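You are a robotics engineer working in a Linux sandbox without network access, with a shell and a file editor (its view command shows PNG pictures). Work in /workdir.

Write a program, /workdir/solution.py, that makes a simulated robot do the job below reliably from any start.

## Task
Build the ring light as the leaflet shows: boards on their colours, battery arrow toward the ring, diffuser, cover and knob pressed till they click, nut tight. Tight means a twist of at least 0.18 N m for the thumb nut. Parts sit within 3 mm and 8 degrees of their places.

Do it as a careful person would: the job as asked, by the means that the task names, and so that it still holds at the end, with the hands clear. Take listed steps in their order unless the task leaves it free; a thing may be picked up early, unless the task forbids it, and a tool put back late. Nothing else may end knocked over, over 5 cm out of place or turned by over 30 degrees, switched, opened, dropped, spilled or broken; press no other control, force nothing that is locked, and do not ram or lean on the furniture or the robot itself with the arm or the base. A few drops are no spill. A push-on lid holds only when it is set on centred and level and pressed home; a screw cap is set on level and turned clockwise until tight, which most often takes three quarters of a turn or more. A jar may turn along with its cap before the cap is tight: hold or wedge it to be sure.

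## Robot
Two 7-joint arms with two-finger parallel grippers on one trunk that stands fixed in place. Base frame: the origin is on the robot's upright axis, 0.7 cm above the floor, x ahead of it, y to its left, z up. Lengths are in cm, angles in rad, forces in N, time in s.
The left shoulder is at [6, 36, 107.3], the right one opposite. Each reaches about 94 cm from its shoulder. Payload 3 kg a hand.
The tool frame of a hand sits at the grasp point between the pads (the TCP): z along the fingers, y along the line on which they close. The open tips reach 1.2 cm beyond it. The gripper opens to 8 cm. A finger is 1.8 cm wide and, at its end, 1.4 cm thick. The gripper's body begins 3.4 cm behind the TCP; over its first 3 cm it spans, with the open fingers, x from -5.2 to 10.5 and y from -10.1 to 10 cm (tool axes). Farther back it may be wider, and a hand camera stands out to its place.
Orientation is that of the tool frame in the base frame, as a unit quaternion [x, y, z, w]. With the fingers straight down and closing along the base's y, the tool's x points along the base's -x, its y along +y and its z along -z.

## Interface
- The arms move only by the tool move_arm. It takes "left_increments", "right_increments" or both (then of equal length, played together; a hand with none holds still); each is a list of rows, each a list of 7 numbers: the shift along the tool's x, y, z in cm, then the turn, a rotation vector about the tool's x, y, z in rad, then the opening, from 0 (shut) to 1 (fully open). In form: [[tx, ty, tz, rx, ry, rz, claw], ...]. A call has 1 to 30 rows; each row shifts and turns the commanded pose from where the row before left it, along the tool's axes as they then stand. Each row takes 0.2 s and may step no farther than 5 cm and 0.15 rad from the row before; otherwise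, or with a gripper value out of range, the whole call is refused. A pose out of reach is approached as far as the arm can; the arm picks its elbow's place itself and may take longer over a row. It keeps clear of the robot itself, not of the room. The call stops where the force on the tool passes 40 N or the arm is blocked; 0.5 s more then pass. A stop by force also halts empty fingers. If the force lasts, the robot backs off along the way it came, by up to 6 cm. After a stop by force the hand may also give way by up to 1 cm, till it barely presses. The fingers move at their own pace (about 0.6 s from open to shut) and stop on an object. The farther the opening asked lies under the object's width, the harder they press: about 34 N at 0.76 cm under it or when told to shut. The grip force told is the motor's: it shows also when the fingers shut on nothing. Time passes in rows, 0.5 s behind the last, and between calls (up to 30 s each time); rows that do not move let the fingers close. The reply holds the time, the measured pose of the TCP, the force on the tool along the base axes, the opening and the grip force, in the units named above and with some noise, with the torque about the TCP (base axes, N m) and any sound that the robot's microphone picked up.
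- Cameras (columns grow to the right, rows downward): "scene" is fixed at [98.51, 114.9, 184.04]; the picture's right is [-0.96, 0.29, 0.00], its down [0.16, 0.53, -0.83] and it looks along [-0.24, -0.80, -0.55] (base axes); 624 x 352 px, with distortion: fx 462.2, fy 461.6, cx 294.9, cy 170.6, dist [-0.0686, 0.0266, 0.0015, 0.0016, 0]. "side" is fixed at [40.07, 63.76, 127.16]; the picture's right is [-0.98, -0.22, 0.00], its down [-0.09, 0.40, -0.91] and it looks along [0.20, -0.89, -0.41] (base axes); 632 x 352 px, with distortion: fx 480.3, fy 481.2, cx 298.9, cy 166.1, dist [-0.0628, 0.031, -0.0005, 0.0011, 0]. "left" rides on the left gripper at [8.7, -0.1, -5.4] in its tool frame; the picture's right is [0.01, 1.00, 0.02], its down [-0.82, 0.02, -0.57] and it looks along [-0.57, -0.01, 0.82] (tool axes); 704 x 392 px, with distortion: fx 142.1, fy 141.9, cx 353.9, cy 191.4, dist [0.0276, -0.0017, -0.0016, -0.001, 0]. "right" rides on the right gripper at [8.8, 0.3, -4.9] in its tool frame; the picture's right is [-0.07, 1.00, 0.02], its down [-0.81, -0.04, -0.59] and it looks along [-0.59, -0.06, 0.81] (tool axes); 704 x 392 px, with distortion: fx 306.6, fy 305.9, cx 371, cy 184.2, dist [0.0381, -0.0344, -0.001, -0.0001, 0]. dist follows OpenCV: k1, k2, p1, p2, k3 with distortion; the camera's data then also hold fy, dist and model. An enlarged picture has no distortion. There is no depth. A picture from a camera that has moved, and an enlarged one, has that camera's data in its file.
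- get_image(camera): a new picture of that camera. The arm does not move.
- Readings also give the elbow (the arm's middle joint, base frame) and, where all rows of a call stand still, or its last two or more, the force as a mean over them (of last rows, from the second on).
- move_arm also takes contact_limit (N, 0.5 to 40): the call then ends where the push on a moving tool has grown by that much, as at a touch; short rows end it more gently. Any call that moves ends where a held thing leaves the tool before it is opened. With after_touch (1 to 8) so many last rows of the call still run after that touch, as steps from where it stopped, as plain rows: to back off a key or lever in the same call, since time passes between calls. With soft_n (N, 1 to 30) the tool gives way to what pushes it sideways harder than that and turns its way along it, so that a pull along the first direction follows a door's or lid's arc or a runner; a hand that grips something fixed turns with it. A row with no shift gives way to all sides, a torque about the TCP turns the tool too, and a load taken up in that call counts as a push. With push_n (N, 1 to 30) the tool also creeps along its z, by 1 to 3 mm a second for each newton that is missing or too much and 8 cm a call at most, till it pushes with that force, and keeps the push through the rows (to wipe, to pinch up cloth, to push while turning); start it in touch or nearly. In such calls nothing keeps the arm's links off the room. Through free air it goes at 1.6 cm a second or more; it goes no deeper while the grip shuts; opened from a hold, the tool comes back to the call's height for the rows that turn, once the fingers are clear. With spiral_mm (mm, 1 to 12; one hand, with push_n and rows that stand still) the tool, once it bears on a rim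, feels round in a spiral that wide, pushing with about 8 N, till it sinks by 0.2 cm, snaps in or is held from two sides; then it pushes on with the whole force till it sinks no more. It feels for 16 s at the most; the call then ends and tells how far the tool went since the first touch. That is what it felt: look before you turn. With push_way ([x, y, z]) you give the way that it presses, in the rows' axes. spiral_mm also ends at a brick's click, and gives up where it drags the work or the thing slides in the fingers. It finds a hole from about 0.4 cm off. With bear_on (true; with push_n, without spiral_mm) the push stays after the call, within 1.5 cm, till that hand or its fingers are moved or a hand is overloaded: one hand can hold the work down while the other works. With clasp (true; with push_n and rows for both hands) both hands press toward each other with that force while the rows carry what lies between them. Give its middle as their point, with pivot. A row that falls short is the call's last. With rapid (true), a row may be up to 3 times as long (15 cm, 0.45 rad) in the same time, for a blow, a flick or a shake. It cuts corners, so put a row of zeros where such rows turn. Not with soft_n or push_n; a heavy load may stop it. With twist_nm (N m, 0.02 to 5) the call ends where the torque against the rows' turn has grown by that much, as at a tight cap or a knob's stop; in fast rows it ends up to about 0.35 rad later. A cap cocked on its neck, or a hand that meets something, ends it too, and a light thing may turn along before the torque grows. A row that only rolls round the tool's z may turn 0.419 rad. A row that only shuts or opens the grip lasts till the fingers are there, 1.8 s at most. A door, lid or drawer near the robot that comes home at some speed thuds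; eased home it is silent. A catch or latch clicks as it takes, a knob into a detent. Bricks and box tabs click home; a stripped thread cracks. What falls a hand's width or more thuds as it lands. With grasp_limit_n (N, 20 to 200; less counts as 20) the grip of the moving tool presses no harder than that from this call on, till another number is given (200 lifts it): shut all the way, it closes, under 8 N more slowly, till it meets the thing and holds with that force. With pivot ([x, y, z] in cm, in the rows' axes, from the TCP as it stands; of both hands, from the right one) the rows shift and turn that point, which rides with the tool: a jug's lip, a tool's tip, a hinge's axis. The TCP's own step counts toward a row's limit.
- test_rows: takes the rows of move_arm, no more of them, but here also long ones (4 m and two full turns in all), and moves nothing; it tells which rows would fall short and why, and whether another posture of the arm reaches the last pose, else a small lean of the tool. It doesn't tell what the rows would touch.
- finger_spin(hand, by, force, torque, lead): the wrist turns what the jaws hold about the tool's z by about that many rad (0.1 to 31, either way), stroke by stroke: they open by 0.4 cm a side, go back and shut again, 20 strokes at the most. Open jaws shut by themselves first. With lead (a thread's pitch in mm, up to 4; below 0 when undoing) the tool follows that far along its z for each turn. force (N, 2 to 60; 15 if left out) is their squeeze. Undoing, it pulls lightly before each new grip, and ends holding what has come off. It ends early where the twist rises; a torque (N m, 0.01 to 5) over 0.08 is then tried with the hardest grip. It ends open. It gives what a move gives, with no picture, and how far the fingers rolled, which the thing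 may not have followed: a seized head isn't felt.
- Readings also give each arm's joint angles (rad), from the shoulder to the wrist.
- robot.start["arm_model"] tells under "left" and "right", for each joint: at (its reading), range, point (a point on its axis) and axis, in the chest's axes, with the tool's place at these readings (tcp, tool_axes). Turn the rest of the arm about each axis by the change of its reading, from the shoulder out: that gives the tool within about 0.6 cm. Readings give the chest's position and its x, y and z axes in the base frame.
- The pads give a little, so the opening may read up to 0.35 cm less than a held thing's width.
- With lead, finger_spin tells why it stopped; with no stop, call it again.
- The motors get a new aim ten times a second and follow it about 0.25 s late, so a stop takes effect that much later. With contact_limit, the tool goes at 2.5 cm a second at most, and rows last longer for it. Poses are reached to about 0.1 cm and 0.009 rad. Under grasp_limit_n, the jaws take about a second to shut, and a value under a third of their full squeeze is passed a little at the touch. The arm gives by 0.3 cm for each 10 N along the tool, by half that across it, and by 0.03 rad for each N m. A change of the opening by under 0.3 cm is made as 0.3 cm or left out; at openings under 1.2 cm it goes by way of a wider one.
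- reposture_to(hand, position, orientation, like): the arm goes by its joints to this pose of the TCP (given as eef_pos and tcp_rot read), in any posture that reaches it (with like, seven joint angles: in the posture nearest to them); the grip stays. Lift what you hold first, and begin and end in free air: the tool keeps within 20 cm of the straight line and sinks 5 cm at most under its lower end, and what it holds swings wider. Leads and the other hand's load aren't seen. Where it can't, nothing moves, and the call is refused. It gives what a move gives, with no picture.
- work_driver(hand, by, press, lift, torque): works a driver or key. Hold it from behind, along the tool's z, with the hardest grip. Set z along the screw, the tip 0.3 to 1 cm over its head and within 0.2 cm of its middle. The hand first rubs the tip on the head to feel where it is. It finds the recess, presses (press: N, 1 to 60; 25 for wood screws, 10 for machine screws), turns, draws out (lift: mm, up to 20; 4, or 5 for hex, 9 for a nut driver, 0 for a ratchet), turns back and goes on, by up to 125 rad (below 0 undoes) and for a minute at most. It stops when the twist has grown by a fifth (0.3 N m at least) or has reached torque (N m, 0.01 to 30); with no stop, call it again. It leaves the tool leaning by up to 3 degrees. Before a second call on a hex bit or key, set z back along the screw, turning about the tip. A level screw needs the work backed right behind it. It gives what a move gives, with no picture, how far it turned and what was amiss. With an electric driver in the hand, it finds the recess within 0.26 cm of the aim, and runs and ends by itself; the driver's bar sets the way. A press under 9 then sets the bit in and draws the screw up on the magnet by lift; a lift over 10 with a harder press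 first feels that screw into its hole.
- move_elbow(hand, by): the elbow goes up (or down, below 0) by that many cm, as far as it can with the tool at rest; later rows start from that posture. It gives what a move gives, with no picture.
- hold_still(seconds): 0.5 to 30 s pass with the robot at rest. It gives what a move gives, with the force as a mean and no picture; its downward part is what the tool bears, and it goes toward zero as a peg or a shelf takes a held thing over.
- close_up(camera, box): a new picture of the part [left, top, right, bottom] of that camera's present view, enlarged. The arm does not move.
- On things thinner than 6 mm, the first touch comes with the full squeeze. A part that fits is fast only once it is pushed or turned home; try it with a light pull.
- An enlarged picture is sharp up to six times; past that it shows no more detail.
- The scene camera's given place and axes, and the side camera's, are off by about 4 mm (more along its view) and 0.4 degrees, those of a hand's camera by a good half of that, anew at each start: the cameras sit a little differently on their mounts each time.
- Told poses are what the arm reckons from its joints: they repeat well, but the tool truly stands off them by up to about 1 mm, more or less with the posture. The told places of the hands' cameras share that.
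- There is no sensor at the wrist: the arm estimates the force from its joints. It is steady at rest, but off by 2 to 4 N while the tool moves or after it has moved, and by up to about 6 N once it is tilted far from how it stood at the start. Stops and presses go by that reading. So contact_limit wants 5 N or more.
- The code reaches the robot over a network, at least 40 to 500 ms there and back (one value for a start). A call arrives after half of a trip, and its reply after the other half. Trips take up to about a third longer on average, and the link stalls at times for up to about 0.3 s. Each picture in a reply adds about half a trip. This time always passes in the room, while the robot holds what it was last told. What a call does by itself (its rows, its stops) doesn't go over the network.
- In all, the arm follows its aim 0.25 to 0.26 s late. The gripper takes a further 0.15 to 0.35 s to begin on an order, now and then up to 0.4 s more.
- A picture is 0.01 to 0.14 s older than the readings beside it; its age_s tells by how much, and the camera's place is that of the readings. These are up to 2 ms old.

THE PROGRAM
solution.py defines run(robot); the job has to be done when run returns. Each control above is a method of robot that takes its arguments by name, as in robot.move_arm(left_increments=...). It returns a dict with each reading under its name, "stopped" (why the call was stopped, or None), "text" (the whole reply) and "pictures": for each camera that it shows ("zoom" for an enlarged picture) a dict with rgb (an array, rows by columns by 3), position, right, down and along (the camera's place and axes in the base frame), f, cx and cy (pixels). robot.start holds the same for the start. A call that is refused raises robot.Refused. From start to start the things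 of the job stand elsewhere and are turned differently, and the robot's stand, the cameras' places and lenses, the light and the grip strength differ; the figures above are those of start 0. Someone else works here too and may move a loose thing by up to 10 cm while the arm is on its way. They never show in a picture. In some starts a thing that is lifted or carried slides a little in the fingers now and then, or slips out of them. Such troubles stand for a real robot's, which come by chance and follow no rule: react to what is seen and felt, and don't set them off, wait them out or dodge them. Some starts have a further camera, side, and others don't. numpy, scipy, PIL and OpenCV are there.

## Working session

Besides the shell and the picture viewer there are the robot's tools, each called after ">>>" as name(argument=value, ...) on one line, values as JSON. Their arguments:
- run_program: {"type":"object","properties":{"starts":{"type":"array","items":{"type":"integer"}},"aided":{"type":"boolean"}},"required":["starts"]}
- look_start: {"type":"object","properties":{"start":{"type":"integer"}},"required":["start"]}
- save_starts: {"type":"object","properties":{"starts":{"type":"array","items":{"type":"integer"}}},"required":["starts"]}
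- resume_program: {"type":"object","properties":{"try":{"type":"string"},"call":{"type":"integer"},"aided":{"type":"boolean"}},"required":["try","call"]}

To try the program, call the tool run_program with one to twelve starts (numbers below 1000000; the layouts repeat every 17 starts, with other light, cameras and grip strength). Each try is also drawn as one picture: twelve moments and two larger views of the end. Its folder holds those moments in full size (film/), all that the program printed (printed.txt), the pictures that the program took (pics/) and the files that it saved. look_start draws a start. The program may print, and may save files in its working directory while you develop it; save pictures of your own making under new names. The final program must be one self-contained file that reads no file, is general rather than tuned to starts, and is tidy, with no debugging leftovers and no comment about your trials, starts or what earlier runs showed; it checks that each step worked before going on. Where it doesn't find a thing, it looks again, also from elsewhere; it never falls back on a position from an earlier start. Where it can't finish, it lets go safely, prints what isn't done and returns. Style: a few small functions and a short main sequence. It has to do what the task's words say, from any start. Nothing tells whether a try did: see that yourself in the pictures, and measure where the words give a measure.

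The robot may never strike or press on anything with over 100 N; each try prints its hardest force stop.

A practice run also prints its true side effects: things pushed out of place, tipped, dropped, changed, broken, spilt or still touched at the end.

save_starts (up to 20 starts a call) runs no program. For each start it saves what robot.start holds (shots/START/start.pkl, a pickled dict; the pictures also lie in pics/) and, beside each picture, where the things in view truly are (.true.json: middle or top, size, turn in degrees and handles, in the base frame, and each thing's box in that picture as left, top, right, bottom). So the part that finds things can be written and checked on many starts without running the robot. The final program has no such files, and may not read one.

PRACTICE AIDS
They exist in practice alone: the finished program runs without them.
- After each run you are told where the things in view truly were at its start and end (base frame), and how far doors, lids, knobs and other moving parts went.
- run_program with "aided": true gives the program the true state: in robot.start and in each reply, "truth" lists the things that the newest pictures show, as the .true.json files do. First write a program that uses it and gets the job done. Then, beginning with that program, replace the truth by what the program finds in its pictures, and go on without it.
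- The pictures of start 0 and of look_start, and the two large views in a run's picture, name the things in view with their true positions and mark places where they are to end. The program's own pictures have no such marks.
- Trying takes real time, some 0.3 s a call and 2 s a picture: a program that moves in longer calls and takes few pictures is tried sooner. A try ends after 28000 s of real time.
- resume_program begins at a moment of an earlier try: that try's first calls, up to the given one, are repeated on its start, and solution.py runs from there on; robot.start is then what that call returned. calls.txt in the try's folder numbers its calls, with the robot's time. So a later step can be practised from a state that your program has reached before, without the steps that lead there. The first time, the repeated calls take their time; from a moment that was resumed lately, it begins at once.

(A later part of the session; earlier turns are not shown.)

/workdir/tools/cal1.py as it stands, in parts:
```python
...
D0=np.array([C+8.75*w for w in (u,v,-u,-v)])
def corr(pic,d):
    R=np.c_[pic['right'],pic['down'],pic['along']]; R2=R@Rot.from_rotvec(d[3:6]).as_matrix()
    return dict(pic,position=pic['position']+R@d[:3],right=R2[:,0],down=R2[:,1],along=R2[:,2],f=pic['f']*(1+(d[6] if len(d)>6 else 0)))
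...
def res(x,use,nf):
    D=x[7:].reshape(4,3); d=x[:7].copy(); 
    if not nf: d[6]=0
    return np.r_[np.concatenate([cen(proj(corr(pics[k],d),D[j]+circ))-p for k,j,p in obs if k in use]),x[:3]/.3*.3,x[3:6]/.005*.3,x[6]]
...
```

```bash
cd /workdir; cat > tools/tri.py <<'E'
import sys; sys.path.insert(0,'tools')
from cal1 import *
S=1.0615
def res2(x): 
    D=x[7:].reshape(4,3)
    return np.r_[res(x,range(9),0),100*(np.linalg.norm(D-D.mean(0),axis=1).mean()-8.5*S)]
r=least_squares(res2,np.r_[np.zeros(7),D0.ravel()]); CAL=r.x[:6]; D=r.x[7:].reshape(4,3)
C=D.mean(0); yaw=np.arctan2(*(D[0]-D[2])[1::-1]); RH=Rot.from_euler('z',yaw)
def load(n,run='003_start7'):
    p={k:np.array(v) for k,v in json.load(open(f'runs/{run}/pics/{n:03d}_zoom.json')).items()}
    p['rgb']=cv2.imread(f'runs/{run}/pics/{n:03d}_zoom.png')[...,::-1].copy(); return corr(p,CAL)
def ray(p,uv):
    d=p['along']+p['right']*(uv[0]-p['cx'])/p['f']+p['down']*(uv[1]-p['cy'])/p['f']; return d/np.linalg.norm(d)
def tri(*o):
    A=0;b=0
    for n,uv in o:
        p=load(n);d=ray(p,uv);M=np.eye(3)-np.outer(d,d);A=A+M;b=b+M@p['position']
    return np.linalg.solve(A,b)
def onz(n,uv,z):
    p=load(n);d=ray(p,uv);return p['position']+d*(z-p['position'][2])/d[2]
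Z0=76.24
def loc(P): return RH.inv().apply(P-[C[0],C[1],Z0])/S
if __name__=='__main__':
    print(CAL,C,np.degrees(yaw),'dots',loc(C))
    for name,a,pa,b,pb in [('stud top',11,(378,240),55,(358,341)),('boss top',11,(329,172),55,(318,222)),('boss top',11,(415,171),55,(412,222)),('boss bot',11,(412,161),55,(413,174)),
      ('hub near',11,(372,57),55,(373,93)),('hub far',11,(369,343),55,(375,289)),
      ('tray',19,(54,86),63,(63,158)),('tray',19,(497,68),63,(541,151)),('tray',19,(526,345),63,(533,324)),('tray',19,(105,351),63,(146,319)),
      ('gold',19,(421,173),63,(428,185)),('gold',19,(427,223),63,(430,218)),('gold',19,(433,271),63,(432,248)),
      ('shaft top',22,(284,239),67,(358,309)),('disc',22,(348,209),67,(365,230)),
      ('rib',15,(233,178),60,(245,215)),('rib',15,(422,333),60,(456,312))]:
        print(name,loc(tri((a,pa),(b,pb))))
    for name,a,pa,b,pb in [('board corner',26,(81,122),70,(65,118)),('board corner',26,(630,291),70,(624,243)),('in',26,(142,232),70,(151,196)),('in',26,(522,347),70,(520,272)),
       ('blk',26,(324,178),70,(324,211)),('blk',26,(402,198),70,(402,227)),('blk',26,(420,132),70,(415,182)),('blk',26,(342,112),70,(332,166)),
       ('bat',33,(178,80),77,(164,167)),('bat',33,(553,92),77,(551,190)),('bat',33,(538,314),77,(528,310)),('batlab',33,(210,149),77,(207,214)),
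       ('hole',36,(361,165),81,(363,143)),('hole',36,(388,193),81,(391,164)),('hole',36,(361,220),81,(363,182)),('hole',36,(334,192),81,(335,162)),
       ('jaw',36,(173,98),81,(163,198)),('jaw',36,(529,298),81,(513,310)),('jaw',36,(444,373),81,(434,343)),
       ('cov',40,(129,99),85,(152,151)),('cov',40,(506,134),85,(563,182)),('cov',40,(521,347),85,(515,322)),('cov',40,(169,309),85,(189,294))]:
        P=tri((a,pa),(b,pb)); print(name,(P-[0,0,Z0])/S)
E
python3 tools/tri.py; python3 - <<'E'
import cv2,json,numpy as np
def L(n):
    p=json.load(open(f'/workdir/runs/003_start7/pics/{n:03d}_zoom.json')); return p,cv2.imread(f'/workdir/runs/003_start7/pics/{n:03d}_zoom.png',0).astype(np.float32)
for a,b in ((6,7),(51,52),(14,15),(59,60)):
    (p,A),(q,B)=L(a),L(b)
    K=lambda p:np.array([[p['f'],0,p['cx']],[0,p['f'],p['cy']],[0,0,1]])@np.array([p['right'],p['down'],p['along']])
    Hm=K(p)@np.linalg.inv(K(q))
    W=cv2.warpPerspective(A,Hm,B.shape[::-1],flags=cv2.INTER_CUBIC|cv2.WARP_INVERSE_MAP,borderMode=cv2.BORDER_REPLICATE)
    z=q['f']/p['f']
    cc,M=cv2.findTransformECC(cv2.GaussianBlur(B,(0,0),z*.7)[20:-20,150:-50],W[20:-20,150:-50],np.eye(2,3,dtype=np.float32),cv2.MOTION_TRANSLATION)
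    print(z,cc,M[:,2]/(z-1))
E
```

```text
[-0.222  0.028 -0.188  0.001 -0.002 -0.   ] [ 74.659 -11.778  77.31 ] -83.92136379476298 dots [0.    0.    1.008]
stud top [0.03  0.018 3.257]
boss top [ 0.51  -0.527  2.097]
boss top [-0.496 -0.494  2.068]
boss bot [-0.488 -0.483  1.423]
hub near [-0.094 -1.708  1.338]
hub far [0.09  1.745 1.422]
tray [18.614 -2.105  1.858]
tray [11.978 -2.169  1.896]
tray [11.977  2.075  1.916]
tray [18.598  2.061  1.9  ]
gold [13.616 -0.412  1.025]
gold [13.626  0.398  1.022]
gold [13.632  1.192  1.019]
shaft top [21.221 -0.015  2.418]
disc [21.23  -0.019  1.383]
rib [ 7.027 -7.021  1.469]
rib [ 4.967 -5.076  1.588]
board corner [ 63.827 -51.762   0.187]
board corner [ 66.976 -38.538   0.252]
in [ 66.302 -50.342   0.274]
in [ 68.514 -40.889   0.291]
blk [ 64.703 -45.851   1.596]
blk [ 65.027 -44.112   1.65 ]
blk [ 63.623 -43.873   1.516]
blk [ 63.299 -45.591   1.502]
bat [ 59.375 -34.893   2.091]
bat [ 59.202 -29.039   2.17 ]
bat [ 62.682 -28.883   2.056]
batlab [ 60.396 -34.345   2.154]
hole [58.629 -0.085  0.748]
hole [59.328  0.691  0.777]
hole [60.108 -0.024  0.793]
hole [59.395 -0.804  0.765]
jaw [57.313 -4.353  3.909]
jaw [61.378  4.264  3.81 ]
jaw [63.376  2.373  3.945]
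cov [ 77.965 -33.529   2.431]
cov [ 78.129 -26.377   2.425]
cov [ 82.876 -26.513   2.46 ]
cov [ 82.623 -33.681   2.46 ]
3.4507995079950797 0.9957783218562157 [-0.56732416 -0.5044493 ]
3.4554222031718815 0.9947201666036203 [-0.5189606  -0.27270618]
1.852394916911046 0.9984235838173173 [ 0.1851647 -0.6767969]
2.027736867943054 0.9964217534920747 [ 0.15232696 -0.8516599 ]
```

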